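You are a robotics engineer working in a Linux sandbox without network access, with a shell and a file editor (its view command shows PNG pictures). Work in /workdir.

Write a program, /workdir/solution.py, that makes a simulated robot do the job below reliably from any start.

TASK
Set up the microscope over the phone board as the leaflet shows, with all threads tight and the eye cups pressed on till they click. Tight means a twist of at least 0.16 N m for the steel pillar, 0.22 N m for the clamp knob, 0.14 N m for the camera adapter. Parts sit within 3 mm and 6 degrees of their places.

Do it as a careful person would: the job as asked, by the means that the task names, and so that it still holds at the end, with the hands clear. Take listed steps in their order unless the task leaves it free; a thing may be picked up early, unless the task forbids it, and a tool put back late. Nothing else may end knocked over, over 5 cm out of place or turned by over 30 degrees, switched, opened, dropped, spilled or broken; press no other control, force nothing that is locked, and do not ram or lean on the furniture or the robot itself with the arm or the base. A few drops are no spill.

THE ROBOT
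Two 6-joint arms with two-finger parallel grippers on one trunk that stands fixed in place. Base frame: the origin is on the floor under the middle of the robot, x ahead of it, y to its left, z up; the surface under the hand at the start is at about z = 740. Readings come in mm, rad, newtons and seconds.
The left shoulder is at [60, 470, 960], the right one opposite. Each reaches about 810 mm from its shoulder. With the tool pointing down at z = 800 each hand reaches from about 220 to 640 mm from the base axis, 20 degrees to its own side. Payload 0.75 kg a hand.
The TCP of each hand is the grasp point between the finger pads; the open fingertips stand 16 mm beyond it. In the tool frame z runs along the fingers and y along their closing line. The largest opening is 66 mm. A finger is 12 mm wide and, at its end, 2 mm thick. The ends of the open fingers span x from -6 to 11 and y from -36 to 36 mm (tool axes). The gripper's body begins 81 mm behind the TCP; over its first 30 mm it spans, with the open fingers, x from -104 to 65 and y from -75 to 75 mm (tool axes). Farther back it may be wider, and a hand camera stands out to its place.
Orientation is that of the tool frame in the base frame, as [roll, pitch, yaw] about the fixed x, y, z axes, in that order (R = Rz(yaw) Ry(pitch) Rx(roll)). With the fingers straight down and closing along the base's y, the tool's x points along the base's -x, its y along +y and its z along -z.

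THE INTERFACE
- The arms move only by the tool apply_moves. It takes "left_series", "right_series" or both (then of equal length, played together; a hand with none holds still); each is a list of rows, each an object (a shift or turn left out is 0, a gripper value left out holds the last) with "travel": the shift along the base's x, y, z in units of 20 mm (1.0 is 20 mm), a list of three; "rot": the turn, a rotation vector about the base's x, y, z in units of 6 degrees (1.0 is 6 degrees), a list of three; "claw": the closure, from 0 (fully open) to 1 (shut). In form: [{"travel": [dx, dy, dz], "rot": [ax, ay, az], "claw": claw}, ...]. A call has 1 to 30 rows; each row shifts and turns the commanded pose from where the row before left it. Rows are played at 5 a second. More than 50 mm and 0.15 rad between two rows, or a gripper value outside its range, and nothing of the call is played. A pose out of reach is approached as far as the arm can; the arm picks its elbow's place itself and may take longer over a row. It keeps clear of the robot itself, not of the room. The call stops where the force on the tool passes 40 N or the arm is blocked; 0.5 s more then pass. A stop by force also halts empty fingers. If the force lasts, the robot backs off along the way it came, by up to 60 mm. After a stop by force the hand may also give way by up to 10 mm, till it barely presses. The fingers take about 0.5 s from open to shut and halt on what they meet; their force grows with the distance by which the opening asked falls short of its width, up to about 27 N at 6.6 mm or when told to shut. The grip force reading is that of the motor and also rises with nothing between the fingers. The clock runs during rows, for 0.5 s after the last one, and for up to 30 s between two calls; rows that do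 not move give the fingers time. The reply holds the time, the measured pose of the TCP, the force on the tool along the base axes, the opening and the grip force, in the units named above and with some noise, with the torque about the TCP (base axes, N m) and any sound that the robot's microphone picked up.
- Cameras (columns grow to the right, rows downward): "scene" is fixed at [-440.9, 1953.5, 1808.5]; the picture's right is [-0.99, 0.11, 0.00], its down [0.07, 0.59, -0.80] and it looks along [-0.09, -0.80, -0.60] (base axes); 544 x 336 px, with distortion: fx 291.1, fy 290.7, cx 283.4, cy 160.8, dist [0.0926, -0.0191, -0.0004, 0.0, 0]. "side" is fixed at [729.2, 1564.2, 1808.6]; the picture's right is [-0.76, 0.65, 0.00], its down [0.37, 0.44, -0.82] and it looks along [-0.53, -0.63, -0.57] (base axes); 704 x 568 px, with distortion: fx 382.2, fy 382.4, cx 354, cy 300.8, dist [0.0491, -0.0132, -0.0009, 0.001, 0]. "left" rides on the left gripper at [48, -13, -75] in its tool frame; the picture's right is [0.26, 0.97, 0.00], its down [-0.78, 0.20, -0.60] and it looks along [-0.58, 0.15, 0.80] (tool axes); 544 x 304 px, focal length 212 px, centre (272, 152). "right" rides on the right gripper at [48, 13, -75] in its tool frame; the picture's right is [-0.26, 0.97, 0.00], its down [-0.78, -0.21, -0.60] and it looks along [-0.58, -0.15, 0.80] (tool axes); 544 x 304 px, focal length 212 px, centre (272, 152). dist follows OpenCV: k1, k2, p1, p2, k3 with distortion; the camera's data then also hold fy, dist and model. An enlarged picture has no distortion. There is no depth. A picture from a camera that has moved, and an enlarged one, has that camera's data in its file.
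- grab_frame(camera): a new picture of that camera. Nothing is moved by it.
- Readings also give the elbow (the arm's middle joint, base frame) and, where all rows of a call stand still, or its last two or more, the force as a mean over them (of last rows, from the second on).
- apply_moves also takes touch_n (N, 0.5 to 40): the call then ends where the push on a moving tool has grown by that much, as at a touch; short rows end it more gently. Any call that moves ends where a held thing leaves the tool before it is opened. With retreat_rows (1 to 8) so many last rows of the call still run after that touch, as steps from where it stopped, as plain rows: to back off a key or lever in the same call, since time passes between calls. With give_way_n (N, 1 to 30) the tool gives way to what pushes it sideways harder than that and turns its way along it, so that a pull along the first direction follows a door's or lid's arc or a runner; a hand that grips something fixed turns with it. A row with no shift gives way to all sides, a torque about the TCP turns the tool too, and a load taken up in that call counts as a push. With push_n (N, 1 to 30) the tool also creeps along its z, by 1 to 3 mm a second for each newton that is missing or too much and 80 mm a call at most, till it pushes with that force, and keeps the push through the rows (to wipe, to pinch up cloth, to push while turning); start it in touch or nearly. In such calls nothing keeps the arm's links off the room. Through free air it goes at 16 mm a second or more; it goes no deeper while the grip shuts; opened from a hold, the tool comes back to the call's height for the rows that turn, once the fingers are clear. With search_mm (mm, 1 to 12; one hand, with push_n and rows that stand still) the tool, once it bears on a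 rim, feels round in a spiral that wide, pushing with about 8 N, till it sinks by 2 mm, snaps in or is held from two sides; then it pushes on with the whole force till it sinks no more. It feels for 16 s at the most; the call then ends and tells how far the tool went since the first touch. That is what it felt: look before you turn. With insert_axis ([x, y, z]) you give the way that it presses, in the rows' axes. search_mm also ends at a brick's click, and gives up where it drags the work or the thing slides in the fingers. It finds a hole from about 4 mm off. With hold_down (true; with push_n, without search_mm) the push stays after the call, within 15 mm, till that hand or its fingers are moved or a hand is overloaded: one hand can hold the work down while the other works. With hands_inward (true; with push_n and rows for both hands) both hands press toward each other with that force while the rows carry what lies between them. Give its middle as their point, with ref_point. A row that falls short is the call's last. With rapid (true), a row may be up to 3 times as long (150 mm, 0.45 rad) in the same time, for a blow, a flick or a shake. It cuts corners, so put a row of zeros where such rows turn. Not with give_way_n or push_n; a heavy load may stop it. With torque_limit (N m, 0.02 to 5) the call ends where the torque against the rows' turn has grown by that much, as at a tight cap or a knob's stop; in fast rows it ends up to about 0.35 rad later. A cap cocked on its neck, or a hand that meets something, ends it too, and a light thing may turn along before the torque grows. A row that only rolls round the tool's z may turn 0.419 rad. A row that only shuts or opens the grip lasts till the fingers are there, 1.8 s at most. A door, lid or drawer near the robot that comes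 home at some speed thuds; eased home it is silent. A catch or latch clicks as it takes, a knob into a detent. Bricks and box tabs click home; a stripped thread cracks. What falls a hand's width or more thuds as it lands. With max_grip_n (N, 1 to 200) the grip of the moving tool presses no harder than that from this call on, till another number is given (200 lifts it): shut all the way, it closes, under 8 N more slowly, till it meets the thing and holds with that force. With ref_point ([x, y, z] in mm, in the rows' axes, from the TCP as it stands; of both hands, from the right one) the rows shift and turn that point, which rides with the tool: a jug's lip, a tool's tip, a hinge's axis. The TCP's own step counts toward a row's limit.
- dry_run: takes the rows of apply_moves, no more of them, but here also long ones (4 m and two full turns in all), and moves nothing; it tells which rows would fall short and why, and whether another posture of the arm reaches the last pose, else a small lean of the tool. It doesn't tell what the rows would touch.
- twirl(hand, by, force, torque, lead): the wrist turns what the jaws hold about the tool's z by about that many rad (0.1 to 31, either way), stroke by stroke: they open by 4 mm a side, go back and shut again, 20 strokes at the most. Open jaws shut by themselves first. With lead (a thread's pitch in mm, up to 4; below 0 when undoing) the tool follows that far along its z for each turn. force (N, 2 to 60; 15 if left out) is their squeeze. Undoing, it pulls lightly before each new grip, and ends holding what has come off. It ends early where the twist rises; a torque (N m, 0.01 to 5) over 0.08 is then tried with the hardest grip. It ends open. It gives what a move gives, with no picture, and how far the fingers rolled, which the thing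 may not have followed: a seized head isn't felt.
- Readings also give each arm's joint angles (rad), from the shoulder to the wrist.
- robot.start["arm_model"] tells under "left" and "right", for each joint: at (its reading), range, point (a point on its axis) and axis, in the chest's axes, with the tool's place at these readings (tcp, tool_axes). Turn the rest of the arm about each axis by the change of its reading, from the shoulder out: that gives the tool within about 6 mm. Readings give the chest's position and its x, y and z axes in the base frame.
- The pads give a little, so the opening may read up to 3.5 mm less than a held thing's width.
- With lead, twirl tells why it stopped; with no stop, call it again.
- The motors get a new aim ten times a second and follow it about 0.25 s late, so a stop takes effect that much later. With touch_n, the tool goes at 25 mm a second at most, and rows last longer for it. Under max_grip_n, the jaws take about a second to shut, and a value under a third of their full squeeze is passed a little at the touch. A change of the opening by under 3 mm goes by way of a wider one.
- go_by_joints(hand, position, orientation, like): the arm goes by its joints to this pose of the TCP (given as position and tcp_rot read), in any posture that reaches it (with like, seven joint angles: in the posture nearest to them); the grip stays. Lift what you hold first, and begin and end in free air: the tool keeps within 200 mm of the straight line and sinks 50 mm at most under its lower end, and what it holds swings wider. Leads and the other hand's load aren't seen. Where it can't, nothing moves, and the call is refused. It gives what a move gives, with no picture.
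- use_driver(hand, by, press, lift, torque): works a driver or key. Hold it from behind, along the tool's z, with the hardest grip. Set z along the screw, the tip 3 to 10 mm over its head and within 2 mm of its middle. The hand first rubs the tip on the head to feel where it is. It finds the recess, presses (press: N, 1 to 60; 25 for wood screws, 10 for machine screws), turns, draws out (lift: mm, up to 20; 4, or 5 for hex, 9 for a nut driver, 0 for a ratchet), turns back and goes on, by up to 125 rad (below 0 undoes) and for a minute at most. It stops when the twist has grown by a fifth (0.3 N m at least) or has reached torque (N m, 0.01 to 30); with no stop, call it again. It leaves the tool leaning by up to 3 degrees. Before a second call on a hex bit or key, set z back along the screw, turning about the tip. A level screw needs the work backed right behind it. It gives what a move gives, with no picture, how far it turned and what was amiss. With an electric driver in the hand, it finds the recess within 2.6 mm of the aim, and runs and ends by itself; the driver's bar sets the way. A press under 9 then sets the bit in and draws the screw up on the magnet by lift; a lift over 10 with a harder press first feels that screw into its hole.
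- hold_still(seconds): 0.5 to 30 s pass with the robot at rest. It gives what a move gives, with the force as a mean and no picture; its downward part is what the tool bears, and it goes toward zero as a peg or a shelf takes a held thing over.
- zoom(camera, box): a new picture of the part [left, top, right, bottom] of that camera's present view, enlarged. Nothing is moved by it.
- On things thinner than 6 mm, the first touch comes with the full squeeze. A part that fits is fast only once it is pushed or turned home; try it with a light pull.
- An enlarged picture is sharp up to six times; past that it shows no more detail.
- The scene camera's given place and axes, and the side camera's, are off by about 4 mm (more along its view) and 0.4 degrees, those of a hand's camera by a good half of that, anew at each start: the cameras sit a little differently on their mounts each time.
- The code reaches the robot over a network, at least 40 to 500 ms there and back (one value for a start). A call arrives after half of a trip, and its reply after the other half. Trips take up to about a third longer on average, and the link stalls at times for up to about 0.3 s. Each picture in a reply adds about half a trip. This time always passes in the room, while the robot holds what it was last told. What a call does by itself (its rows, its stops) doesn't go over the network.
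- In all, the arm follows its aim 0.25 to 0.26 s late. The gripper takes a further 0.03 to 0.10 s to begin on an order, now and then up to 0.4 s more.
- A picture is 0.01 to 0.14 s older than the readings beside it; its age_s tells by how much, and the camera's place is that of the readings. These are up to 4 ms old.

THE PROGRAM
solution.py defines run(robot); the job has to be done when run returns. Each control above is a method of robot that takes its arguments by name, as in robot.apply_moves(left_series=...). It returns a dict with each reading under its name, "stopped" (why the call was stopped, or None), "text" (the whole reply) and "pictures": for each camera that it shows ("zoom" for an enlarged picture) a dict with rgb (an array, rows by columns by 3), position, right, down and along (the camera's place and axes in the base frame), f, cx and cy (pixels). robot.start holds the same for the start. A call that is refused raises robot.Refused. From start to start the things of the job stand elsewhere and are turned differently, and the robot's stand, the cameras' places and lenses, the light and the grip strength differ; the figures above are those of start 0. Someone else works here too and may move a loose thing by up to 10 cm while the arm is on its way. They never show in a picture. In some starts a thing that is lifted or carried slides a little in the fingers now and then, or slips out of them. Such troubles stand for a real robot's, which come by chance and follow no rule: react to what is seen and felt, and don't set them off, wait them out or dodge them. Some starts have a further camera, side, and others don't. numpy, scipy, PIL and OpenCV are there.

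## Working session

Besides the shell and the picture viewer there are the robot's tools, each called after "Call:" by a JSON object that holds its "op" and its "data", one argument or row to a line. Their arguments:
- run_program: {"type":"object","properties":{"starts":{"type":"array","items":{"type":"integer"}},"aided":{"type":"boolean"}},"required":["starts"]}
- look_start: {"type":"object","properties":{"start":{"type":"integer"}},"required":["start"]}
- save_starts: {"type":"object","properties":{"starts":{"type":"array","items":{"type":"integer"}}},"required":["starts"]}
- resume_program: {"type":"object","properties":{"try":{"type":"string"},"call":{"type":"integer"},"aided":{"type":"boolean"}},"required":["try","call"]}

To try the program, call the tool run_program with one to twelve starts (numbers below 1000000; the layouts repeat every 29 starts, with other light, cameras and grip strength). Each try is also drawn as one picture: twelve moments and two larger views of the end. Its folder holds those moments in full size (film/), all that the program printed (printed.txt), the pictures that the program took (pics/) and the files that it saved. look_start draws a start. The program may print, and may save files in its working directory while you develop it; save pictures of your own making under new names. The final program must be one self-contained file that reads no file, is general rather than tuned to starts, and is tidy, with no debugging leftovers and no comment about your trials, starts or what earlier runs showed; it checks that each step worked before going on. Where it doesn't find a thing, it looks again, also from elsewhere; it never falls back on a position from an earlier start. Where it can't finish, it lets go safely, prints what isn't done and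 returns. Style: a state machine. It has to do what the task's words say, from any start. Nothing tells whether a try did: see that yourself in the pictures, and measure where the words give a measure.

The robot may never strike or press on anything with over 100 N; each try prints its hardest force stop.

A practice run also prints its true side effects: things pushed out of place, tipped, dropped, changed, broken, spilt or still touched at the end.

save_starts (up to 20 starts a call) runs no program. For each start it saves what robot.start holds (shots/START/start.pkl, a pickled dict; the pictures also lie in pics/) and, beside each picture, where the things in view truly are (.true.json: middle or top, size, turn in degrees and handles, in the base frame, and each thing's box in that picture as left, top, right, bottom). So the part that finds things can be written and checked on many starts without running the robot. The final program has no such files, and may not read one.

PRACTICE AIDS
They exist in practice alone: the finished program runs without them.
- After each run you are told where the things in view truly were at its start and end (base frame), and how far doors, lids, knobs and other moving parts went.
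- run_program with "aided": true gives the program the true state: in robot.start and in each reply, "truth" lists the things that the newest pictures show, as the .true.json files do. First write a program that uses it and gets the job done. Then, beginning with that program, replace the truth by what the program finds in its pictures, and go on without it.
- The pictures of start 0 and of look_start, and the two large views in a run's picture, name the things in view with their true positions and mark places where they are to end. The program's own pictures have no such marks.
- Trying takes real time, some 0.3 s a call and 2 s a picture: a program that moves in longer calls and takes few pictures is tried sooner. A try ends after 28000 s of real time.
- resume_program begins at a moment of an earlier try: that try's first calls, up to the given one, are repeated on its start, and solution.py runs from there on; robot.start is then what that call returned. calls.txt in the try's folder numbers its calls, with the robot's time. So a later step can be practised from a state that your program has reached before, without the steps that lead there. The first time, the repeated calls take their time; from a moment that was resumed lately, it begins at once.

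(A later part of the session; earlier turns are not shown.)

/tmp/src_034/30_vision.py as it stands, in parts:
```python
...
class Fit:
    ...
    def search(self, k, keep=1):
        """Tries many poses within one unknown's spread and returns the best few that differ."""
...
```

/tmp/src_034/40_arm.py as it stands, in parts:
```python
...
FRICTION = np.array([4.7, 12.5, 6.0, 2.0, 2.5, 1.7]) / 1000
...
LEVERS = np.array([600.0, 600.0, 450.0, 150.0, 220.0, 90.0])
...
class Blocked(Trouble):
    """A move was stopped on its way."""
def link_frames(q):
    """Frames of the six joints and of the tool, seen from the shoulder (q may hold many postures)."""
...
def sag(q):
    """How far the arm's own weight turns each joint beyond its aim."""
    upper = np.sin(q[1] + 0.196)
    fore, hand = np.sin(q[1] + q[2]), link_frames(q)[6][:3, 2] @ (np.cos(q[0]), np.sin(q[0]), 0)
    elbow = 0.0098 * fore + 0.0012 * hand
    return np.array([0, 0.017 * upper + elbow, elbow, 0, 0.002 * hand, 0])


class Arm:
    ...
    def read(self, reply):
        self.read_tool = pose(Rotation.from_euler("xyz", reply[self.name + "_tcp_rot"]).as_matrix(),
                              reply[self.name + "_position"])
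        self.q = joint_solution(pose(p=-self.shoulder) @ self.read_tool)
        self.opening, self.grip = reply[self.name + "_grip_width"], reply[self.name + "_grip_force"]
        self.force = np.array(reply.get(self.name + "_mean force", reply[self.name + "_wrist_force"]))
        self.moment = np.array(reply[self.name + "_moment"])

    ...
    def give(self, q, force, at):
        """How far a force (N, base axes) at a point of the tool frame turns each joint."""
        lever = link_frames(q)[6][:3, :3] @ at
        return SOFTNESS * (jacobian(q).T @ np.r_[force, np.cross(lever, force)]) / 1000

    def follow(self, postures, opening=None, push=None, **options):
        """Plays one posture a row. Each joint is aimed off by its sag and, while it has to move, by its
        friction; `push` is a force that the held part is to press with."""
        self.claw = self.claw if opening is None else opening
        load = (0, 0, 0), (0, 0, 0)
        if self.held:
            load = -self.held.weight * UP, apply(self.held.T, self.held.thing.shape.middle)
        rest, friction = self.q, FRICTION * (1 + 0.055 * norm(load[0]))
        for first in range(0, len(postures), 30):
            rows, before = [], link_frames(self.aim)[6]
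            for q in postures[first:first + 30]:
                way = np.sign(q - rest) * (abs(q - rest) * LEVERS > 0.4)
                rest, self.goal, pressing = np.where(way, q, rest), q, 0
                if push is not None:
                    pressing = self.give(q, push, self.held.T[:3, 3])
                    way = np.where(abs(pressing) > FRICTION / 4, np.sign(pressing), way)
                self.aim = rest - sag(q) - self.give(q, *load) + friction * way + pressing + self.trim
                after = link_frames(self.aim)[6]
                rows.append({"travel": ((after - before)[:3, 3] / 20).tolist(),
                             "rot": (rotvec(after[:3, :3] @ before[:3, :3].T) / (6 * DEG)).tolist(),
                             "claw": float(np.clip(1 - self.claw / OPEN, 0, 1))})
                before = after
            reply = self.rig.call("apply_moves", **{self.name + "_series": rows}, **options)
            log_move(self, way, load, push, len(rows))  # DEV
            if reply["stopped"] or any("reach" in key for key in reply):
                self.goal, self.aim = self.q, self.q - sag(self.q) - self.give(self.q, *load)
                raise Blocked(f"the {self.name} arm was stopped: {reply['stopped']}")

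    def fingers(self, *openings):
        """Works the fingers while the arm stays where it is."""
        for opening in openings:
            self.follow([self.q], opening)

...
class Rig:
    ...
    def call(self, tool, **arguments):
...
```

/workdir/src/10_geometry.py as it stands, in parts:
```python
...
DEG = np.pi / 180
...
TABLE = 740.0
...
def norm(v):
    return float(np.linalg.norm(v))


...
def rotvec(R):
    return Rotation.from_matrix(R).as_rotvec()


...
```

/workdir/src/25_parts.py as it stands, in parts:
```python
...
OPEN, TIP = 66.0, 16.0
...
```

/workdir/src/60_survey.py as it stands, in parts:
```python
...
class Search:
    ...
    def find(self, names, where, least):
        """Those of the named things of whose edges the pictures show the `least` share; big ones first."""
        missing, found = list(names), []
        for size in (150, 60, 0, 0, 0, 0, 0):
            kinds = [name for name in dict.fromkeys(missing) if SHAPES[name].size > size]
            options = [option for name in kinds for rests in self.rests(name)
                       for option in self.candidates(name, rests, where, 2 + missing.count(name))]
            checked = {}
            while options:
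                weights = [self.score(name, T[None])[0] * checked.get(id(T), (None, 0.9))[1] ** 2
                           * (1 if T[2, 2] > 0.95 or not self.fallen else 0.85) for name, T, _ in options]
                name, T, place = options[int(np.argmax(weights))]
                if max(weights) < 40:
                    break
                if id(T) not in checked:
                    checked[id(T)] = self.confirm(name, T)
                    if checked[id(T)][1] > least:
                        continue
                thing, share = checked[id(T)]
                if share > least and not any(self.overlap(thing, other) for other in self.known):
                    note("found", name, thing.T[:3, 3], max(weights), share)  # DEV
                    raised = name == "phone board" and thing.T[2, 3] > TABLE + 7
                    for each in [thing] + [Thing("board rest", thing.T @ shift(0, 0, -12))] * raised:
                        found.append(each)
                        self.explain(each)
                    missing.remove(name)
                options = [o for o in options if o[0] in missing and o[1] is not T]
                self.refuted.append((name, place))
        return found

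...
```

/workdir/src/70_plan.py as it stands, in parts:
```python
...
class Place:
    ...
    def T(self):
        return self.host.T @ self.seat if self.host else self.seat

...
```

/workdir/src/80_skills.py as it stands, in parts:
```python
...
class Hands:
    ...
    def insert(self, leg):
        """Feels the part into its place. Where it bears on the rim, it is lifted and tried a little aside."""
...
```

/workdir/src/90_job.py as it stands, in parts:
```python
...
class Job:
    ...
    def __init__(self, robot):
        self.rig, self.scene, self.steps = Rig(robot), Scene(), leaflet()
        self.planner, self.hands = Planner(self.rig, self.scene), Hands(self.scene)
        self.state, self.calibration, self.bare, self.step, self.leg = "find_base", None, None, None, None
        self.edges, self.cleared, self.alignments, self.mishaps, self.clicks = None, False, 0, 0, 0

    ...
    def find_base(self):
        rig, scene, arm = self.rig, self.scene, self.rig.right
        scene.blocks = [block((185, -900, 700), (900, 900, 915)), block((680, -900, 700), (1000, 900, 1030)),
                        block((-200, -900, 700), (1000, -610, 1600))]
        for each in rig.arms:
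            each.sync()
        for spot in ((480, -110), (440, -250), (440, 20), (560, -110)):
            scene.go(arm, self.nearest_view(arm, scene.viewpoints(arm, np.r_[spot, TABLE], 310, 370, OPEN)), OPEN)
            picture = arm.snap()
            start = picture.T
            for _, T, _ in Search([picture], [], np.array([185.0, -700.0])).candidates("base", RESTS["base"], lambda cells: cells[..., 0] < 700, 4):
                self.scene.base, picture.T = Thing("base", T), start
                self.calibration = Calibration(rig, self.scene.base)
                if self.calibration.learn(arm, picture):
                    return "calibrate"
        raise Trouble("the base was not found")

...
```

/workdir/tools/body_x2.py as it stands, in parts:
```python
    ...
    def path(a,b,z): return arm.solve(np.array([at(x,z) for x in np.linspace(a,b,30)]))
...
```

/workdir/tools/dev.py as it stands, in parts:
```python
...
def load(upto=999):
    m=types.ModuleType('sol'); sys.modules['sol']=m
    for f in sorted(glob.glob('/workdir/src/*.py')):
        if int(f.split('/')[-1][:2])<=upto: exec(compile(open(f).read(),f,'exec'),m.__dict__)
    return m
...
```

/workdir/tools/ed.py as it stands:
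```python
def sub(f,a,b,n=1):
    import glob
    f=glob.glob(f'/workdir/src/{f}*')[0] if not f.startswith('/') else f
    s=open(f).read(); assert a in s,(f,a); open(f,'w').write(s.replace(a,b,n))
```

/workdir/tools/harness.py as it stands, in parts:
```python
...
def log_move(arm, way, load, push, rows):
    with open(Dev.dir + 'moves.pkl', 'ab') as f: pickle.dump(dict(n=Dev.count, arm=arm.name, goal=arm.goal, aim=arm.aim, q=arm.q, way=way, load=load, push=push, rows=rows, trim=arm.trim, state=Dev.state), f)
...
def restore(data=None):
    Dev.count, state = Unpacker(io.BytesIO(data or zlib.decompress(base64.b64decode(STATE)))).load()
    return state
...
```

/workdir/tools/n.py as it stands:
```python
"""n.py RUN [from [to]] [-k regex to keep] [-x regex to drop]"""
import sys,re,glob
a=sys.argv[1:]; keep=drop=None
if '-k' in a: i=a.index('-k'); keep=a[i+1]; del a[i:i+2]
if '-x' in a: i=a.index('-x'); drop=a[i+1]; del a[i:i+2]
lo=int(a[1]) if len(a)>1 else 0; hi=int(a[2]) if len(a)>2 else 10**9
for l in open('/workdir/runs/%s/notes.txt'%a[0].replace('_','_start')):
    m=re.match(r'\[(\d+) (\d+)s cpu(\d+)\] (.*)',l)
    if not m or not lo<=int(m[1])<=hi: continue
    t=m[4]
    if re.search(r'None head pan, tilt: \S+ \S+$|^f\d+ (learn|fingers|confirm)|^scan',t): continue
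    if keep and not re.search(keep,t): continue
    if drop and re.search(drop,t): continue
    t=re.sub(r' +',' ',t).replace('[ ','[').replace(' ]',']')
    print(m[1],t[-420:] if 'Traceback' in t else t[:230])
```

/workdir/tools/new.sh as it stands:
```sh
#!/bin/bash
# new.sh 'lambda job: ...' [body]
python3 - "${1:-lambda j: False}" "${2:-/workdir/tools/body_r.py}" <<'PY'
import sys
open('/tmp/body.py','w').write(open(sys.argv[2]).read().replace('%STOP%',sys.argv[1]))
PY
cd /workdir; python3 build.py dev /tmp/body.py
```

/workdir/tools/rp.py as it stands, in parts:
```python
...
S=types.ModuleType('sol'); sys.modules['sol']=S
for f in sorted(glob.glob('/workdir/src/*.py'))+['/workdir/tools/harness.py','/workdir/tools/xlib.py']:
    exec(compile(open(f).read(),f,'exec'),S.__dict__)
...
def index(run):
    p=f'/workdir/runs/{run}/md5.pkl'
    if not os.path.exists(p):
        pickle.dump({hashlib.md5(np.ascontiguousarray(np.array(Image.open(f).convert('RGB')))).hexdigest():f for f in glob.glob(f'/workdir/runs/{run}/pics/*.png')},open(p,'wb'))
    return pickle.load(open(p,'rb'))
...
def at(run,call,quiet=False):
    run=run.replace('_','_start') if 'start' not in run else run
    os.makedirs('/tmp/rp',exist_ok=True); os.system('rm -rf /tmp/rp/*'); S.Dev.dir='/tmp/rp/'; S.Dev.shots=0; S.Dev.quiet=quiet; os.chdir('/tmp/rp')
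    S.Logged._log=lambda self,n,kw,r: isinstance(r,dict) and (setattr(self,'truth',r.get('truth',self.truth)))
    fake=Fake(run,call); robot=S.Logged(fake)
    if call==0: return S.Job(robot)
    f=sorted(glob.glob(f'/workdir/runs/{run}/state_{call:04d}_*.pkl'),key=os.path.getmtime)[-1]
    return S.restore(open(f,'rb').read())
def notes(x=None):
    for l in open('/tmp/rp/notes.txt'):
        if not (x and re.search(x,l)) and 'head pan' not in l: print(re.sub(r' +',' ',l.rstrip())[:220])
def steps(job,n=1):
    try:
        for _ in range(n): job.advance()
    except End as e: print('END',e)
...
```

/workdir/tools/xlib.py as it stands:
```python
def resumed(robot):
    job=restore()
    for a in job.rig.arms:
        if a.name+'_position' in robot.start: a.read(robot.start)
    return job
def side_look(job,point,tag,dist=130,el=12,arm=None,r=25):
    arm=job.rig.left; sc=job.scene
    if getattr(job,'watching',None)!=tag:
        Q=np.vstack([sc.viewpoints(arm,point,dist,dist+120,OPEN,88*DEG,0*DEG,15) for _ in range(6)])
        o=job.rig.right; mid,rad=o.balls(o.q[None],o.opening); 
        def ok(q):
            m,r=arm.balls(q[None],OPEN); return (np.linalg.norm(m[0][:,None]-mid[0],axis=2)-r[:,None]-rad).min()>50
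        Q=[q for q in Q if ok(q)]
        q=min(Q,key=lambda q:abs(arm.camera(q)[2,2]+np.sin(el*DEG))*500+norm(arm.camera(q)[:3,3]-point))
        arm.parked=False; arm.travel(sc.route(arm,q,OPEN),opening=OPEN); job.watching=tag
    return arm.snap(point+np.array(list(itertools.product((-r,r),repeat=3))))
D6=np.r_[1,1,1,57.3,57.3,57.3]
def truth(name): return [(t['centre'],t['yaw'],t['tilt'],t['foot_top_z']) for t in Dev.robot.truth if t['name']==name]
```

```bash
cd /workdir && cat > /tmp/e3.py <<'E'
import sys,re; sys.path.insert(0,'/workdir/tools')
from ed import sub
s=open('/workdir/src/40_arm.py').read()
a=s.index('        rest, friction = self.q, FRICTION'); b=s.index('    def fingers(')
s=s[:a]+'''        rest, friction, aims = self.q, FRICTION * (1 + 0.055 * norm(load[0])), [self.aim]
        for q in postures:
            way = np.sign(q - rest) * (abs(q - rest) * LEVERS > 0.4)
            rest, pressing = np.where(way, q, rest), 0
            if push is not None:
                pressing = self.give(q, push, self.held.T[:3, 3])
                way = np.where(abs(pressing) > FRICTION / 4, np.sign(pressing), way)
            aims.append(rest - sag(q) - self.give(q, *load) + friction * way + pressing + self.trim)
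        rows = self.rows(link_frames(np.array(aims))[6])
        for first in range(0, len(rows), 30):
            reply = self.rig.call("apply_moves", **{self.name + "_series": rows[first:first + 30]})
            if reply["stopped"] or any("reach" in key for key in reply):
                self.goal, self.aim = self.q, self.q - sag(self.q) - self.give(self.q, *load)
                raise Blocked(f"the {self.name} arm was stopped: {reply['stopped']}")
        self.goal, self.aim = postures[-1], aims[-1]
        log_move(self, way, load, push, len(rows))  # DEV

    def rows(self, tools):
        """The rows that lead through these commanded poses."""
        rows, claw = [], float(np.clip(1 - self.claw / OPEN, 0, 1))
        for before, after in zip(tools, tools[1:]):
            travel, turn = (after - before)[:3, 3] / 20, rotvec(after[:3, :3] @ before[:3, :3].T) / (6 * DEG)
            parts = int(max(norm(travel) / 2.4, norm(turn) / 1.38)) + 1
            rows += parts * [{"travel": (travel / parts).tolist(), "rot": (turn / parts).tolist(), "claw": claw}]
        return rows

'''+s[b:]
s=s.replace("def follow(self, postures, opening=None, push=None, **options):","def follow(self, postures, opening=None, push=None):")
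open('/workdir/src/40_arm.py','w').write(s)
sub('60','raised = name == "phone board" and thing.T[2, 3] > TABLE + 7','raised = name == "phone board" and bool(thing.T[2, 3] > TABLE + 7)')
E
tools/py /tmp/e3.py; grep -n 'options' src/*.py | grep -v 'options = \|options\[\|in options\|while options'; grep -n '\] \* (' src/*.py; tools/new.sh 'lambda j: False'
cat > /tmp/r2.py <<'E'
from rp import *
import time
for run in ('035_0','035_16','035_10'):
    fs=sorted(glob.glob('/workdir/runs/%s/state_*survey*'%run.replace('_','_start'))); c=int(re.search(r'state_(\d+)',fs[0]).group(1))
    job=at(run,c,True); t=time.time(); steps(job,5); print(run,time.time()-t); notes('confirm|found|scan')
E
tools/py /tmp/r2.py
```

```text
src/40_arm.py:189:    def travel(self, corners, speed=190.0, **options):
src/40_arm.py:191:        self.follow([q for pair in zip(corners, corners[1:]) for q in self.timed(pair, speed)], **options)
src/40_arm.py:193:    def slide(self, T, speed=60.0, **options):
src/40_arm.py:197:        self.follow(self.timed(path, speed), **options)
src/50_scene.py:102:            return [v for v in np.clip(options, LOWEST + 0.1, HIGHEST - 0.1) if free(q, v)]
src/70_plan.py:142:    def costs(self, thing, place, obstacles=None, options=None):
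src/70_plan.py:145:        options, turns = options or HOLDS[thing.name], symmetries(thing.name)
src/70_plan.py:170:        costs = np.array([self.costs(leg.thing, place, options=[actual])[k, 0] for place in places])
src/80_skills.py:153:    def reach(arm, T, limit=0.7, speed=60.0, **options):
src/80_skills.py:158:        arm.slide(T, speed, **options)
src/20_shape.py:110:                    rings = inner + self.stations(r - inner, 4.0)[:, 0] * (r - inner)
src/20_shape.py:120:            out, levels = self.circle(r, 4.0), low + self.stations(high - low, 4.0)[:, 0] * (high - low)
src/20_shape.py:245:        points = p + radius[:, None] * (side * np.sqrt(1 - sine ** 2) - unit(flat) * sine)
src/30_vision.py:159:        tangents = normals[:, ::-1] * (1, -1)
src/30_vision.py:201:        return x, pixels, unit(along[:, ::-1] * (1, -1)), w, index[keep]
src/50_scene.py:116:                        return [firsts[i]] * (i > 0) + [lasts[j]] * (j > 0) + [target]
src/80_skills.py:449:        leg.goal = pose(p=-apply(inv(arm.tool()), point)[1] * arm.tool()[:3, 1] * (1, 1, 0)) @ leg.goal
src/90_job.py:158:        scene.blocks = search.blocks() + scene.blocks[1:2] * ("leaflet" in missing)
2842 lines
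END call 103: apply_moves
035_0 35.14701223373413
[102 0s cpu34] blocks [[-200, -822, 1200, -619], [630, 470, 708, 518], [798, -196, 876, -154]]
[102 0s cpu35] plan stage mat right tilt 12 hold 4 total 6.20 pick 2.84 put 3.13 stop 0 [505.69 -58.99 758. ]
END call 107: apply_moves
035_16 39.607197523117065
[106 0s cpu72] blocks [[-200, -822, 1200, -619], [540, 458, 708, 518]]
[106 0s cpu73] plan stage mat right tilt 0 hold 3 total 6.04 pick 3.44 put 2.60 stop 0 [460.75 -63.35 758. ]
END call 108: apply_moves
035_10 47.28269720077515
[107 0s cpu114] blocks [[-200, -828, 1200, -625], [564, 452, 684, 518], [696, -16, 876, 140]]
[107 0s cpu116] plan brass washer right tilt 32 hold 6 total 18.50 pick 4.50 put 2.92 stop 8 [ 594. -520. 740.] aside for brass washer
```

```bash
cd /workdir && cat > tools/smoke.py <<'E'
"""smoke.py RUN: advances each saved state of a run once, offline, to catch crashes"""
from rp import *
import time,traceback,io,contextlib
run=sys.argv[1]; every=int(sys.argv[2]) if len(sys.argv)>2 else 1
fs=sorted(glob.glob('/workdir/runs/%s/state_*'%run.replace('_','_start'))); seen={}
for f in fs:
    c,tag=re.search(r'state_(\d+)_(.*)\.pkl',f).groups(); seen[tag]=seen.get(tag,0)+1
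    if tag in('find_base','calibrate','survey') or (seen[tag]-1)%every: continue
    job=at(run,int(c),True); job=S.restore(open(f,'rb').read())
    try:
        with contextlib.redirect_stdout(io.StringIO()): steps(job,1)
    except Exception: print(c,tag,traceback.format_exc()[-400:])
print(seen)
E
time tools/py tools/smoke.py 034_14 3; time tools/py tools/smoke.py 034_16 4
```

```text
{'find_base': 1, 'calibrate': 1, 'survey': 1, 'clear': 1, 'plan': 28, 'take': 23, 'hover': 24, 'put': 22, 'release': 22, 'check': 17, 'screw': 3, 'recover': 6, 'seek': 1, 'align': 4, 'inspect': 3, 'press': 2, 'finish': 1}
{'find_base': 1, 'calibrate': 1, 'survey': 1, 'clear': 1, 'plan': 12, 'take': 12, 'hover': 19, 'put': 11, 'release': 11, 'check': 7, 'screw': 1, 'recover': 7, 'give_up': 1, 'finish': 1}
real	1m26.693s
user	1m18.230s
sys	0m1.210s

real	0m30.861s
user	0m24.507s
sys	0m0.794s
```

Call:
{"op": "run_program", "data": {
  "starts": [0,16,2,10,13,3,5,12],
  "aided": true
}}

```text
start 0: the program ran to its end; ended at 626 s after 357 calls; force stops 3, the hardest at 46 N; side effects: none; picture: runs/036_start0/film.png
truly, at the start (base frame, mm): stage mat middle [319.0, 42.0, 745.0], turned -136.0 degrees; phone board middle [395.0, 301.0, 754.0], turned -53.0 degrees; red collar middle [662.0, 104.0, 752.0], turned -96.0 degrees; focus arm middle [533.0, 160.0, 760.0], turned -79.0 degrees; brass washer middle [339.0, 136.0, 742.0], turned 10.0 degrees; microscope head middle [386.0, -227.0, 804.0], turned 97.0 degrees; eyepiece middle [463.0, -360.0, 765.0], turned -115.0 degrees; eyepiece middle [605.0, -320.0, 765.0], turned -155.0 degrees; blue camera middle [492.0, -520.0, 767.0], turned -161.0 degrees; spot lamp middle [694.0, -357.0, 753.0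], turned 54.0 degrees; spot lamp middle [281.0, -260.0, 748.0], turned -39.0 degrees; steel pillar middle [677.0, 208.0, 826.0], turned -98.0 degrees; clamp knob middle [372.0, 195.0, 751.0], turned 15.0 degrees; eye cup middle [573.0, -416.0, 748.0], turned -81.0 degrees; eye cup middle [537.0, -212.0, 748.0], turned -26.0 degrees; camera adapter middle [352.0, -351.0, 757.0], turned 141.0 degrees
truly, at the end (base frame, mm): stage mat middle [503.0, -65.0, 763.0], turned -90.0 degrees; phone board middle [504.0, -65.0, 768.0], turned -90.0 degrees; red collar middle [662.0, 104.0, 752.0], turned -96.0 degrees; focus arm middle [533.0, 160.0, 760.0], turned -79.0 degrees; brass washer middle [339.0, 136.0, 742.0], turned 10.0 degrees; microscope head middle [386.0, -227.0, 804.0], turned 97.0 degrees; eyepiece middle [463.0, -360.0, 765.0], turned -115.0 degrees; eyepiece middle [605.0, -320.0, 765.0], turned -155.0 degrees; blue camera middle [492.0, -520.0, 767.0], turned -161.0 degrees; spot lamp middle [694.0, -357.0, 753.0], turned 54.0 degrees; spot lamp middle [503.0, -126.0, 798.0], turned 90.0 degrees; steel pillar middle [677.0, 208.0, 826.0], turned -98.0 degrees; clamp knob middle [372.0, 195.0, 751.0], turned 15.0 degrees; eye cup middle [573.0, -416.0, 748.0], turned -81.0 degrees; eye cup middle [537.0, -212.0, 748.0], turned -26.0 degrees; camera adapter middle [352.0, -351.0, 757.0], turned 141.0 degrees
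In the state 'take': the right arm was stopped: stopped in row 1 (right hand): the force on the tool passed its limit at 40 N (the readings are from after the stop); the commanded pose is now the measured one.
In the state 'take': the right arm was stopped: stopped in row 1 (right hand): the force on the tool passed its limit at 46 N (the readings are from after the stop); the commanded pose is now the measured one.
In the state 'take': the right arm was stopped: stopped in row 1 (right hand): the force on the tool passed its limit at 43 N (the readings are from after the stop); the commanded pose is now the measured one.
In the state 'plan': no way was found to bring the spot lamp to its place.
In the state 'plan': no way was found to bring the spot lamp to its place.
In the state 'plan': no way was found to bring the spot lamp to its place.
In the state 'plan': no way was found to bring the spot lamp to its place.
In the state 'plan': no way was found to bring the spot lamp to its place.
In the state 'plan': no way was found to bring the spot lamp to its place.
In the state 'plan': no way was found to bring the spot lamp to its place.
In the state 'plan': no way was found to bring the spot lamp to its place.

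start 16: the program ran to its end; ended at 1817 s after 1086 calls; force stops 0; side effects: none; picture: runs/036_start16/film.png
truly, at the start (base frame, mm): stage mat middle [269.0, 44.0, 745.0], turned -13.0 degrees; phone board middle [276.0, 255.0, 754.0], turned -121.0 degrees; red collar middle [684.0, 226.0, 752.0], turned -157.0 degrees; focus arm middle [427.0, 251.0, 760.0], turned -50.0 degrees; brass washer middle [274.0, -30.0, 742.0], turned -99.0 degrees; microscope head middle [535.0, -228.0, 804.0], turned -90.0 degrees; eyepiece middle [614.0, -245.0, 765.0], turned 134.0 degrees; eyepiece middle [267.0, -126.0, 765.0], turned 109.0 degrees; blue camera middle [420.0, -521.0, 767.0], turned -105.0 degrees; spot lamp middle [372.0, -311.0, 748.0], turned 44.0 degrees; spot lamp middle [540.0, -441.0, 751.0], turned -41.0 degrees; steel pillar middle [288.0, 139.0, 826.0], turned -50.0 degrees; clamp knob middle [361.0, 73.0, 751.0], turned 2.0 degrees; eye cup middle [619.0, -329.0, 748.0], turned 49.0 degrees; eye cup middle [409.0, -217.0, 748.0], turned 169.0 degrees; camera adapter middle [307.0, -213.0, 757.0], turned -129.0 degrees
truly, at the end (base frame, mm): stage mat middle [454.0, -67.0, 763.0], turned -91.0 degrees; phone board middle [453.0, -66.0, 768.0], turned -92.0 degrees; red collar middle [543.0, -68.0, 865.0], turned 157.0 degrees; focus arm middle [491.0, -67.0, 898.0], turned -91.0 degrees; brass washer middle [543.0, -68.0, 920.0], turned 123.0 degrees; microscope head middle [441.0, -66.0, 914.0], turned -91.0 degrees; eyepiece middle [408.0, -35.0, 973.0], turned -106.0 degrees; eyepiece middle [407.0, -97.0, 973.0], turned -146.0 degrees; blue camera middle [464.0, -67.0, 1003.0], turned 17.0 degrees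; spot lamp middle [454.0, -5.0, 798.0], turned -91.0 degrees; spot lamp middle [452.0, -128.0, 798.0], turned 89.0 degrees; steel pillar middle [543.0, -68.0, 845.0], turned -21.0 degrees; clamp knob middle [543.0, -68.0, 934.0], turned 4.0 degrees; eye cup middle [393.0, -35.0, 995.0], turned 119.0 degrees; eye cup middle [392.0, -96.0, 995.0], turned -64.0 degrees; camera adapter middle [464.0, -67.0, 979.0], turned -145.0 degrees

start 2: the program ran to its end; ended at 2338 s after 1343 calls; force stops 0; side effects: none; picture: runs/036_start2/film.png
truly, at the start (base frame, mm): stage mat middle [412.0, 347.0, 745.0], turned -148.0 degrees; phone board middle [374.0, 188.0, 754.0], turned -89.0 degrees; red collar middle [577.0, 69.0, 752.0], turned 41.0 degrees; focus arm middle [598.0, 213.0, 760.0], turned 125.0 degrees; brass washer middle [480.0, -283.0, 742.0], turned 161.0 degrees; microscope head middle [618.0, -241.0, 804.0], turned -177.0 degrees; eyepiece middle [415.0, -432.0, 765.0], turned -14.0 degrees; eyepiece middle [302.0, -70.0, 765.0], turned -54.0 degrees; blue camera middle [361.0, -343.0, 767.0], turned -112.0 degrees; spot lamp middle [268.0, -239.0, 748.0], turned -168.0 degrees; spot lamp middle [601.0, -482.0, 748.0], turned -91.0 degrees; steel pillar middle [403.0, 68.0, 826.0], turned 153.0 degrees; clamp knob middle [632.0, 379.0, 751.0], turned 57.0 degrees; eye cup middle [693.0, -391.0, 748.0], turned 69.0 degrees; eye cup middle [414.0, -216.0, 748.0], turned -20.0 degrees; camera adapter middle [463.0, -491.0, 757.0], turned 67.0 degrees
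truly, at the end (base frame, mm): stage mat middle [502.0, -66.0, 763.0], turned 89.0 degrees; phone board middle [502.0, -66.0, 768.0], turned -91.0 degrees; red collar middle [592.0, -67.0, 865.0], turned -125.0 degrees; focus arm middle [540.0, -66.0, 898.0], turned -91.0 degrees; brass washer middle [592.0, -67.0, 920.0], turned 85.0 degrees; microscope head middle [490.0, -65.0, 914.0], turned -92.0 degrees; eyepiece middle [457.0, -95.0, 973.0], turned -3.0 degrees; eyepiece middle [458.0, -33.0, 973.0], turned -13.0 degrees; blue camera middle [514.0, -65.0, 1003.0], turned -8.0 degrees; spot lamp middle [502.0, -127.0, 798.0], turned 90.0 degrees; spot lamp middle [503.0, -5.0, 798.0], turned -92.0 degrees; steel pillar middle [592.0, -67.0, 845.0], turned -148.0 degrees; clamp knob middle [592.0, -67.0, 934.0], turned 148.0 degrees; eye cup middle [443.0, -32.0, 995.0], turned 172.0 degrees; eye cup middle [441.0, -94.0, 995.0], turned 153.0 degrees; camera adapter middle [514.0, -66.0, 979.0], turned -70.0 degrees

start 10: the program ran to its end; ended at 2384 s after 1384 calls; force stops 0; side effects: none; picture: runs/036_start10/film.png
truly, at the start (base frame, mm): stage mat middle [274.0, 171.0, 745.0], turned -1.0 degrees; phone board middle [296.0, 303.0, 754.0], turned -82.0 degrees; red collar middle [373.0, 417.0, 752.0], turned 0.0 degrees; focus arm middle [516.0, 247.0, 760.0], turned 101.0 degrees; brass washer middle [618.0, -63.0, 742.0], turned -88.0 degrees; microscope head middle [394.0, -292.0, 804.0], turned 85.0 degrees; eyepiece middle [542.0, -242.0, 765.0], turned -177.0 degrees; eyepiece middle [247.0, -363.0, 765.0], turned -96.0 degrees; blue camera middle [241.0, -194.0, 767.0], turned -169.0 degrees; spot lamp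 middle [507.0, -525.0, 748.0], turned -122.0 degrees; spot lamp middle [321.0, -130.0, 748.0], turned -62.0 degrees; steel pillar middle [327.0, 87.0, 826.0], turned 127.0 degrees; clamp knob middle [523.0, 407.0, 751.0], turned 78.0 degrees; eye cup middle [658.0, -320.0, 748.0], turned -22.0 degrees; eye cup middle [319.0, -418.0, 748.0], turned 168.0 degrees; camera adapter middle [255.0, -60.0, 757.0], turned 139.0 degrees
truly, at the end (base frame, mm): stage mat middle [453.0, -65.0, 763.0], turned 90.0 degrees; phone board middle [453.0, -65.0, 768.0], turned -91.0 degrees; red collar middle [543.0, -65.0, 865.0], turned -136.0 degrees; focus arm middle [491.0, -66.0, 898.0], turned -90.0 degrees; brass washer middle [544.0, -66.0, 920.0], turned -77.0 degrees; microscope head middle [441.0, -66.0, 914.0], turned -90.0 degrees; eyepiece middle [408.0, -97.0, 973.0], turned 3.0 degrees; eyepiece middle [408.0, -35.0, 973.0], turned -116.0 degrees; blue camera middle [465.0, -66.0, 1003.0], turned 87.0 degrees; spot lamp middle [453.0, -4.0, 798.0], turned -90.0 degrees; spot lamp middle [454.0, -127.0, 798.0], turned 90.0 degrees; steel pillar middle [543.0, -65.0, 845.0], turned 113.0 degrees; clamp knob middle [543.0, -65.0, 934.0], turned -9.0 degrees; eye cup middle [393.0, -35.0, 995.0], turned 57.0 degrees; eye cup middle [393.0, -97.0, 995.0], turned 117.0 degrees; camera adapter middle [465.0, -66.0, 979.0], turned 109.0 degrees
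In the state 'put': the phone board does not go in.
In the state 'put': the phone board does not go in.

start 13: the program ran to its end; ended at 1178 s after 664 calls; force stops 1, the hardest at 47 N; side effects: ms arm is still touched; picture: runs/036_start13/film.png
truly, at the start (base frame, mm): stage mat middle [352.0, 154.0, 745.0], turned 82.0 degrees; phone board middle [375.0, 278.0, 754.0], turned -101.0 degrees; red collar middle [673.0, -97.0, 752.0], turned 99.0 degrees; focus arm middle [556.0, 264.0, 760.0], turned 122.0 degrees; brass washer middle [292.0, 324.0, 742.0], turned -131.0 degrees; microscope head middle [619.0, -254.0, 804.0], turned -23.0 degrees; eyepiece middle [289.0, -12.0, 765.0], turned -113.0 degrees; eyepiece middle [434.0, -328.0, 765.0], turned -163.0 degrees; blue camera middle [463.0, -419.0, 767.0], turned -148.0 degrees; spot lamp middle [351.0, -398.0, 748.0], turned -63.0 degrees; spot lamp middle [504.0, -497.0, 748.0], turned 43.0 degrees; steel pillar middle [428.0, 134.0, 826.0], turned 103.0 degrees; clamp knob middle [445.0, 382.0, 751.0], turned 57.0 degrees; eye cup middle [355.0, -201.0, 748.0], turned -65.0 degrees; eye cup middle [425.0, -224.0, 748.0], turned 154.0 degrees; camera adapter middle [500.0, -350.0, 757.0], turned 64.0 degrees
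truly, at the end (base frame, mm): stage mat middle [502.0, -66.0, 763.0], turned 89.0 degrees; phone board middle [502.0, -66.0, 768.0], turned -91.0 degrees; red collar middle [593.0, -67.0, 866.0], turned 98.0 degrees; focus arm middle [257.0, -424.0, 1081.0], turned -93.0 degrees; brass washer middle [292.0, 324.0, 742.0], turned -131.0 degrees; microscope head middle [619.0, -254.0, 804.0], turned -23.0 degrees; eyepiece middle [281.0, -83.0, 765.0], turned -106.0 degrees; eyepiece middle [434.0, -328.0, 765.0], turned -163.0 degrees; blue camera middle [463.0, -419.0, 767.0], turned -148.0 degrees; spot lamp middle [502.0, -127.0, 798.0], turned 90.0 degrees; spot lamp middle [503.0, -5.0, 798.0], turned -91.0 degrees; steel pillar middle [592.0, -67.0, 845.0], turned 133.0 degrees; clamp knob middle [445.0, 382.0, 751.0], turned 57.0 degrees; eye cup middle [355.0, -201.0, 748.0], turned -65.0 degrees; eye cup middle [425.0, -224.0, 748.0], turned 154.0 degrees; camera adapter middle [500.0, -350.0, 757.0], turned 64.0 degrees
In the state 'take': the right arm was stopped: stopped in row 1 (right hand): the force on the tool passed its limit at 47 N (the readings are from after the stop); the commanded pose is now the measured one.
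In the state 'hover': the steel pillar is not where it was.
In the state 'hover': the steel pillar is not where it was.
In the state 'hover': the steel pillar is not where it was.
In the state 'hover': the steel pillar is not where it was.
In the state 'put': the right arm cannot go straight on.
In the state 'recover': the right arm cannot go straight on.
In the state 'recover': the right arm cannot go straight on.
In the state 'recover': the right arm cannot go straight on.
In the state 'give_up': the right arm cannot go straight on.

start 3: the program ran to its end; ended at 626 s after 407 calls; force stops 1, the hardest at 40 N; side effects: none; picture: runs/036_start3/film.png
truly, at the start (base frame, mm): stage mat middle [386.0, 94.0, 745.0], turned 137.0 degrees; phone board middle [457.0, 281.0, 754.0], turned -74.0 degrees; red collar middle [441.0, 192.0, 752.0], turned -9.0 degrees; focus arm middle [624.0, 142.0, 760.0], turned -62.0 degrees; brass washer middle [675.0, -191.0, 742.0], turned -155.0 degrees; microscope head middle [570.0, -244.0, 804.0], turned 90.0 degrees; eyepiece middle [364.0, -3.0, 765.0], turned 153.0 degrees; eyepiece middle [523.0, -511.0, 765.0], turned -171.0 degrees; blue camera middle [394.0, -269.0, 767.0], turned -99.0 degrees; spot lamp middle [302.0, -79.0, 748.0], turned -72.0 degrees; spot lamp middle [311.0, -356.0, 748.0], turned -44.0 degrees; steel pillar middle [686.0, 3.0, 826.0], turned -51.0 degrees; clamp knob middle [355.0, 336.0, 751.0], turned 81.0 degrees; eye cup middle [442.0, -437.0, 748.0], turned 0.0 degrees; eye cup middle [303.0, 5.0, 748.0], turned -85.0 degrees; camera adapter middle [466.0, -223.0, 757.0], turned 6.0 degrees
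truly, at the end (base frame, mm): stage mat middle [503.0, -65.0, 763.0], turned -90.0 degrees; phone board middle [504.0, -65.0, 768.0], turned -90.0 degrees; red collar middle [441.0, 192.0, 752.0], turned -9.0 degrees; focus arm middle [624.0, 142.0, 760.0], turned -62.0 degrees; microscope head middle [500.0, -364.0, 804.0], turned 180.0 degrees; eyepiece middle [364.0, -3.0, 765.0], turned 153.0 degrees; eyepiece middle [523.0, -511.0, 765.0], turned -171.0 degrees; blue camera middle [394.0, -269.0, 767.0], turned -99.0 degrees; spot lamp middle [503.0, -126.0, 798.0], turned 92.0 degrees; spot lamp middle [503.0, -3.0, 798.0], turned -90.0 degrees; steel pillar middle [686.0, 3.0, 826.0], turned -51.0 degrees; clamp knob middle [355.0, 336.0, 751.0], turned 81.0 degrees; eye cup middle [442.0, -437.0, 748.0], turned 0.0 degrees; eye cup middle [303.0, 5.0, 748.0], turned -85.0 degrees; camera adapter middle [466.0, -223.0, 757.0], turned 6.0 degrees; orange lead middle [378.0, 527.0, 742.0]
In the state 'take': the right arm was stopped: stopped in row 1 (right hand): the force on the tool passed its limit at 40 N (the readings are from after the stop); the commanded pose is now the measured one.
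In the state 'plan': no way was found to bring the steel pillar to its place.
In the state 'plan': no way was found to bring the steel pillar to its place.
In the state 'plan': no way was found to bring the steel pillar to its place.
In the state 'plan': no way was found to bring the steel pillar to its place.
In the state 'plan': no way was found to bring the steel pillar to its place.
In the state 'plan': no way was found to bring the steel pillar to its place.
In the state 'plan': no way was found to bring the steel pillar to its place.
In the state 'plan': no way was found to bring the steel pillar to its place.

start 5: the program ran to its end; ended at 345 s after 164 calls; force stops 0; side effects: ms board is still touched; picture: runs/036_start5/film.png
truly, at the start (base frame, mm): stage mat middle [323.0, -88.0, 745.0], turned -54.0 degrees; phone board middle [364.0, 142.0, 754.0], turned -85.0 degrees; red collar middle [468.0, 152.0, 752.0], turned 19.0 degrees; focus arm middle [630.0, 198.0, 760.0], turned -14.0 degrees; brass washer middle [462.0, 306.0, 742.0], turned 62.0 degrees; microscope head middle [633.0, -239.0, 804.0], turned -153.0 degrees; eyepiece middle [492.0, -331.0, 765.0], turned -52.0 degrees; eyepiece middle [683.0, -112.0, 765.0], turned 102.0 degrees; blue camera middle [646.0, -375.0, 767.0], turned -161.0 degrees; spot lamp middle [297.0, -373.0, 748.0], turned -80.0 degrees; spot lamp middle [318.0, -271.0, 748.0], turned 148.0 degrees; steel pillar middle [396.0, 338.0, 826.0], turned -99.0 degrees; clamp knob middle [461.0, 86.0, 751.0], turned -100.0 degrees; eye cup middle [516.0, -250.0, 748.0], turned -3.0 degrees; eye cup middle [343.0, -436.0, 748.0], turned 85.0 degrees; camera adapter middle [451.0, -420.0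, 757.0], turned 58.0 degrees
truly, at the end (base frame, mm): stage mat middle [503.0, -66.0, 763.0], turned 90.0 degrees; phone board middle [297.0, -432.0, 1070.0], turned -179.0 degrees; red collar middle [468.0, 152.0, 752.0], turned 19.0 degrees; focus arm middle [630.0, 198.0, 760.0], turned -14.0 degrees; brass washer middle [462.0, 306.0, 742.0], turned 62.0 degrees; microscope head middle [633.0, -239.0, 804.0], turned -153.0 degrees; eyepiece middle [492.0, -331.0, 765.0], turned -52.0 degrees; eyepiece middle [683.0, -112.0, 765.0], turned 102.0 degrees; spot lamp middle [297.0, -373.0, 748.0], turned -80.0 degrees; spot lamp middle [318.0, -271.0, 748.0], turned 148.0 degrees; steel pillar middle [396.0, 338.0, 826.0], turned -99.0 degrees; clamp knob middle [461.0, 86.0, 751.0], turned -100.0 degrees; eye cup middle [516.0, -250.0, 748.0], turned -3.0 degrees; eye cup middle [343.0, -436.0, 748.0], turned 85.0 degrees; camera adapter middle [451.0, -420.0, 757.0], turned 58.0 degrees; orange lead middle [378.0, 527.0, 742.0]
In the state 'hover': the phone board sits badly in the hand.
In the state 'recover': there is nowhere to put the phone board down.
In the state 'recover': there is nowhere to put the phone board down.
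In the state 'recover': there is nowhere to put the phone board down.
In the state 'recover': there is nowhere to put the phone board down.
In the state 'recover': there is nowhere to put the phone board down.
In the state 'recover': there is nowhere to put the phone board down.
In the state 'recover': there is nowhere to put the phone board down.
In the state 'give_up': there is nowhere to put the phone board down.

start 12: the program ran to its end; ended at 2437 s after 1324 calls; force stops 0; side effects: none; picture: runs/036_start12/film.png
truly, at the start (base frame, mm): stage mat middle [352.0, 155.0, 745.0], turned -85.0 degrees; phone board middle [314.0, 289.0, 754.0], turned -87.0 degrees; red collar middle [569.0, 329.0, 752.0], turned -156.0 degrees; focus arm middle [493.0, 237.0, 760.0], turned 89.0 degrees; brass washer middle [450.0, 70.0, 742.0], turned 17.0 degrees; microscope head middle [540.0, -250.0, 804.0], turned -168.0 degrees; eyepiece middle [368.0, -349.0, 765.0], turned 0.0 degrees; eyepiece middle [371.0, 22.0, 765.0], turned 91.0 degrees; blue camera middle [381.0, -489.0, 767.0], turned -100.0 degrees; spot lamp middle [290.0, -456.0, 748.0], turned 29.0 degrees; spot lamp middle [450.0, -355.0, 748.0], turned -41.0 degrees; steel pillar middle [623.0, 79.0, 826.0], turned -149.0 degrees; clamp knob middle [623.0, 149.0, 751.0], turned 64.0 degrees; eye cup middle [366.0, -158.0, 748.0], turned -91.0 degrees; eye cup middle [343.0, -102.0, 748.0], turned 72.0 degrees; camera adapter middle [412.0, -267.0, 757.0], turned -129.0 degrees
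truly, at the end (base frame, mm): stage mat middle [503.0, -67.0, 763.0], turned -91.0 degrees; phone board middle [503.0, -66.0, 768.0], turned -92.0 degrees; red collar middle [593.0, -68.0, 865.0], turned -166.0 degrees; focus arm middle [541.0, -66.0, 898.0], turned -91.0 degrees; brass washer middle [593.0, -67.0, 920.0], turned 12.0 degrees; microscope head middle [491.0, -65.0, 915.0], turned -91.0 degrees; eyepiece middle [458.0, -96.0, 973.0], turned 50.0 degrees; eyepiece middle [459.0, -34.0, 973.0], turned 82.0 degrees; blue camera middle [515.0, -66.0, 1003.0], turned 37.0 degrees; spot lamp middle [503.0, -127.0, 798.0], turned 91.0 degrees; spot lamp middle [504.0, -5.0, 798.0], turned -91.0 degrees; steel pillar middle [593.0, -67.0, 845.0], turned 91.0 degrees; clamp knob middle [593.0, -67.0, 934.0], turned -170.0 degrees; eye cup middle [442.0, -96.0, 995.0], turned 160.0 degrees; eye cup middle [443.0, -34.0, 995.0], turned -133.0 degrees; camera adapter middle [515.0, -66.0, 979.0], turned -147.0 degrees
In the state 'hover': the right arm was stopped: stopped in row 25 (right hand): the held thing left the tool; the commanded pose is now the measured one.
In the state 'take': the eyepiece is not where it was.
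```

```bash
cd /workdir; cp -r src /tmp/src_036; python3 tools/n.py 036_0 -k 'plan |TROUBLE|table spot|REPLY' | cut -c1-210 | head -40; echo; python3 tools/n.py 036_3 -k 'plan |TROUBLE|table spot' | cut -c1-210 | head -24
```

```text
102 STATE plan None
102 plan stage mat right tilt 12 hold 4 total 6.18 pick 2.82 put 3.13 stop 0 [505.65 -59.16 758.]
142 STATE plan stage mat
142 plan phone board left tilt 0 hold 11 total 17.27 pick 1.40 put 2.87 stop 3 [294. -4. 740.]
163 STATE plan phone board
163 plan phone board right tilt 12 hold 4 total 11.83 pick 7.13 put 4.47 stop 0 [505.58 -58.15 766.]
187 STATE plan phone board
187 plan spot lamp right tilt -58 hold 40 total 9.72 pick 5.67 put 2.76 stop 0 [506. -124.92 758.7]
190 f067 table spot lamp 0.84 [0.46 0.54 1.02 0.38 0.35 1.28]
198 REPLY apply_moves stopped in row 1 (right hand): the force on the tool passed its limit at 40 N (the readings are from after the stop); the commanded pose is now the measured one stopped in row 1 (right han
198 TROUBLE take the right arm was stopped: stopped in row 1 (right hand): the force on the tool passed its limit at 40 N (the readings are from after the stop); the commanded pose is now the measured one
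213 STATE plan spot lamp
213 STATE plan spot lamp
213 plan spot lamp right tilt 60 hold 67 total 25.48 pick 11.49 put 4.62 stop 71 [504.26 7.07 758.7]
216 f077 table spot lamp 0.78 [-0.93 -0.88 1.65 -1.98 0.74 -3.12]
226 REPLY apply_moves stopped in row 1 (right hand): the force on the tool passed its limit at 46 N (the readings are from after the stop); the commanded pose is now the measured one stopped in row 1 (right han
226 TROUBLE take the right arm was stopped: stopped in row 1 (right hand): the force on the tool passed its limit at 46 N (the readings are from after the stop); the commanded pose is now the measured one
240 STATE plan spot lamp
240 STATE plan spot lamp
240 plan spot lamp right tilt -58 hold 40 total 14.24 pick 10.20 put 2.76 stop 0 [506. -124.92 758.7]
244 f085 table spot lamp 0.84 [0.09 0.26 0.57 0.31 0.26 1.73]
251 REPLY apply_moves stopped in row 1 (right hand): the force on the tool passed its limit at 43 N (the readings are from after the stop); the commanded pose is now the measured one stopped in row 1 (right han
251 TROUBLE take the right arm was stopped: stopped in row 1 (right hand): the force on the tool passed its limit at 43 N (the readings are from after the stop); the commanded pose is now the measured one
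265 STATE plan spot lamp
265 STATE plan spot lamp
265 plan spot lamp right tilt -90 hold 12 total 33.25 pick 8.16 put 3.03 stop 272 [254.65 38.63 745.2]
268 f095 table spot lamp 0.88 [2.42 0.77 1.02 -2.03 -0.08 1.]
285 f098 table spot lamp 0.85 [0.11 -1.25 -0.05 -0.3 0.23 -0.79]
285 STATE plan spot lamp
285 plan spot lamp left tilt 60 hold 71 total 15.86 pick 2.95 put 3.45 stop 81 [504.26 7.07 758.7]
291 f099 table spot lamp 0.87 [1.71 1.21 1.03 -0.51 -0.11 2.01]
326 STATE plan spot lamp
326 plan spot lamp right tilt 50 hold 101 total 1.41 pick 0.55 put 0.35 stop 0 [506.44 -124.04 758.7]
355 STATE plan spot lamp
355 TROUBLE plan no way was found to bring the spot lamp to its place
355 STATE plan spot lamp
355 TROUBLE plan no way was found to bring the spot lamp to its place
355 STATE plan spot lamp
355 TROUBLE plan no way was found to bring the spot lamp to its place
355 STATE plan spot lamp

102 plan microscope head right tilt 12 hold 57 total 5.37 pick 0.02 put 0.02 stop 30 [498. -375.56 740.] aside for brass washer
121 STATE plan microscope head
121 STATE plan microscope head
121 plan stage mat left tilt 0 hold 3 total 15.80 pick 2.47 put 2.32 stop 6 [300. 92. 740.]
142 STATE plan stage mat
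142 plan stage mat right tilt 12 hold 4 total 5.71 pick 2.65 put 2.82 stop 0 [502.08 -64.57 758.]
174 STATE plan stage mat
174 plan phone board left tilt 0 hold 11 total 16.97 pick 1.36 put 2.87 stop 1 [300. 74. 740.]
193 STATE plan phone board
193 plan phone board right tilt 12 hold 4 total 7.39 pick 3.04 put 4.13 stop 0 [502.29 -64.3 766.]
229 STATE plan phone board
229 plan spot lamp right tilt 60 hold 63 total 17.91 pick 3.94 put 4.89 stop 74 [501.96 0.98 758.7]
233 f077 table spot lamp 0.75 [-1.23 -2.23 -0.8 -1.17 0.17 -0.37]
241 TROUBLE take the right arm was stopped: stopped in row 1 (right hand): the force on the tool passed its limit at 40 N (the readings are from after the stop); the commanded pose is now the measured one
251 STATE plan spot lamp
251 STATE plan spot lamp
251 plan spot lamp right tilt -90 hold 8 total 26.58 pick 2.63 put 1.95 stop 45 [408.92 -201.2 745.2]
254 f081 table spot lamp 0.86 [-1.03 1.42 -0.72 -0.14 0.37 2.62]
274 f084 table spot lamp 0.84 [-0.11 -0.38 -0.03 0.85 0.9 4.35]
274 STATE plan spot lamp
274 plan spot lamp right tilt 50 hold 70 total 14.64 pick 2.60 put 3.28 stop 78 [502.68 -131.02 758.7]
278 f085 table spot lamp 0.87 [-0.87 -0. 0.22 1.16 -0.71 -1.87]
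329 STATE plan spot lamp
329 plan spot lamp right tilt 50 hold 129 total 1.24 pick 0.42 put 0.32 stop 0 [501.49 1.53 758.7]
```

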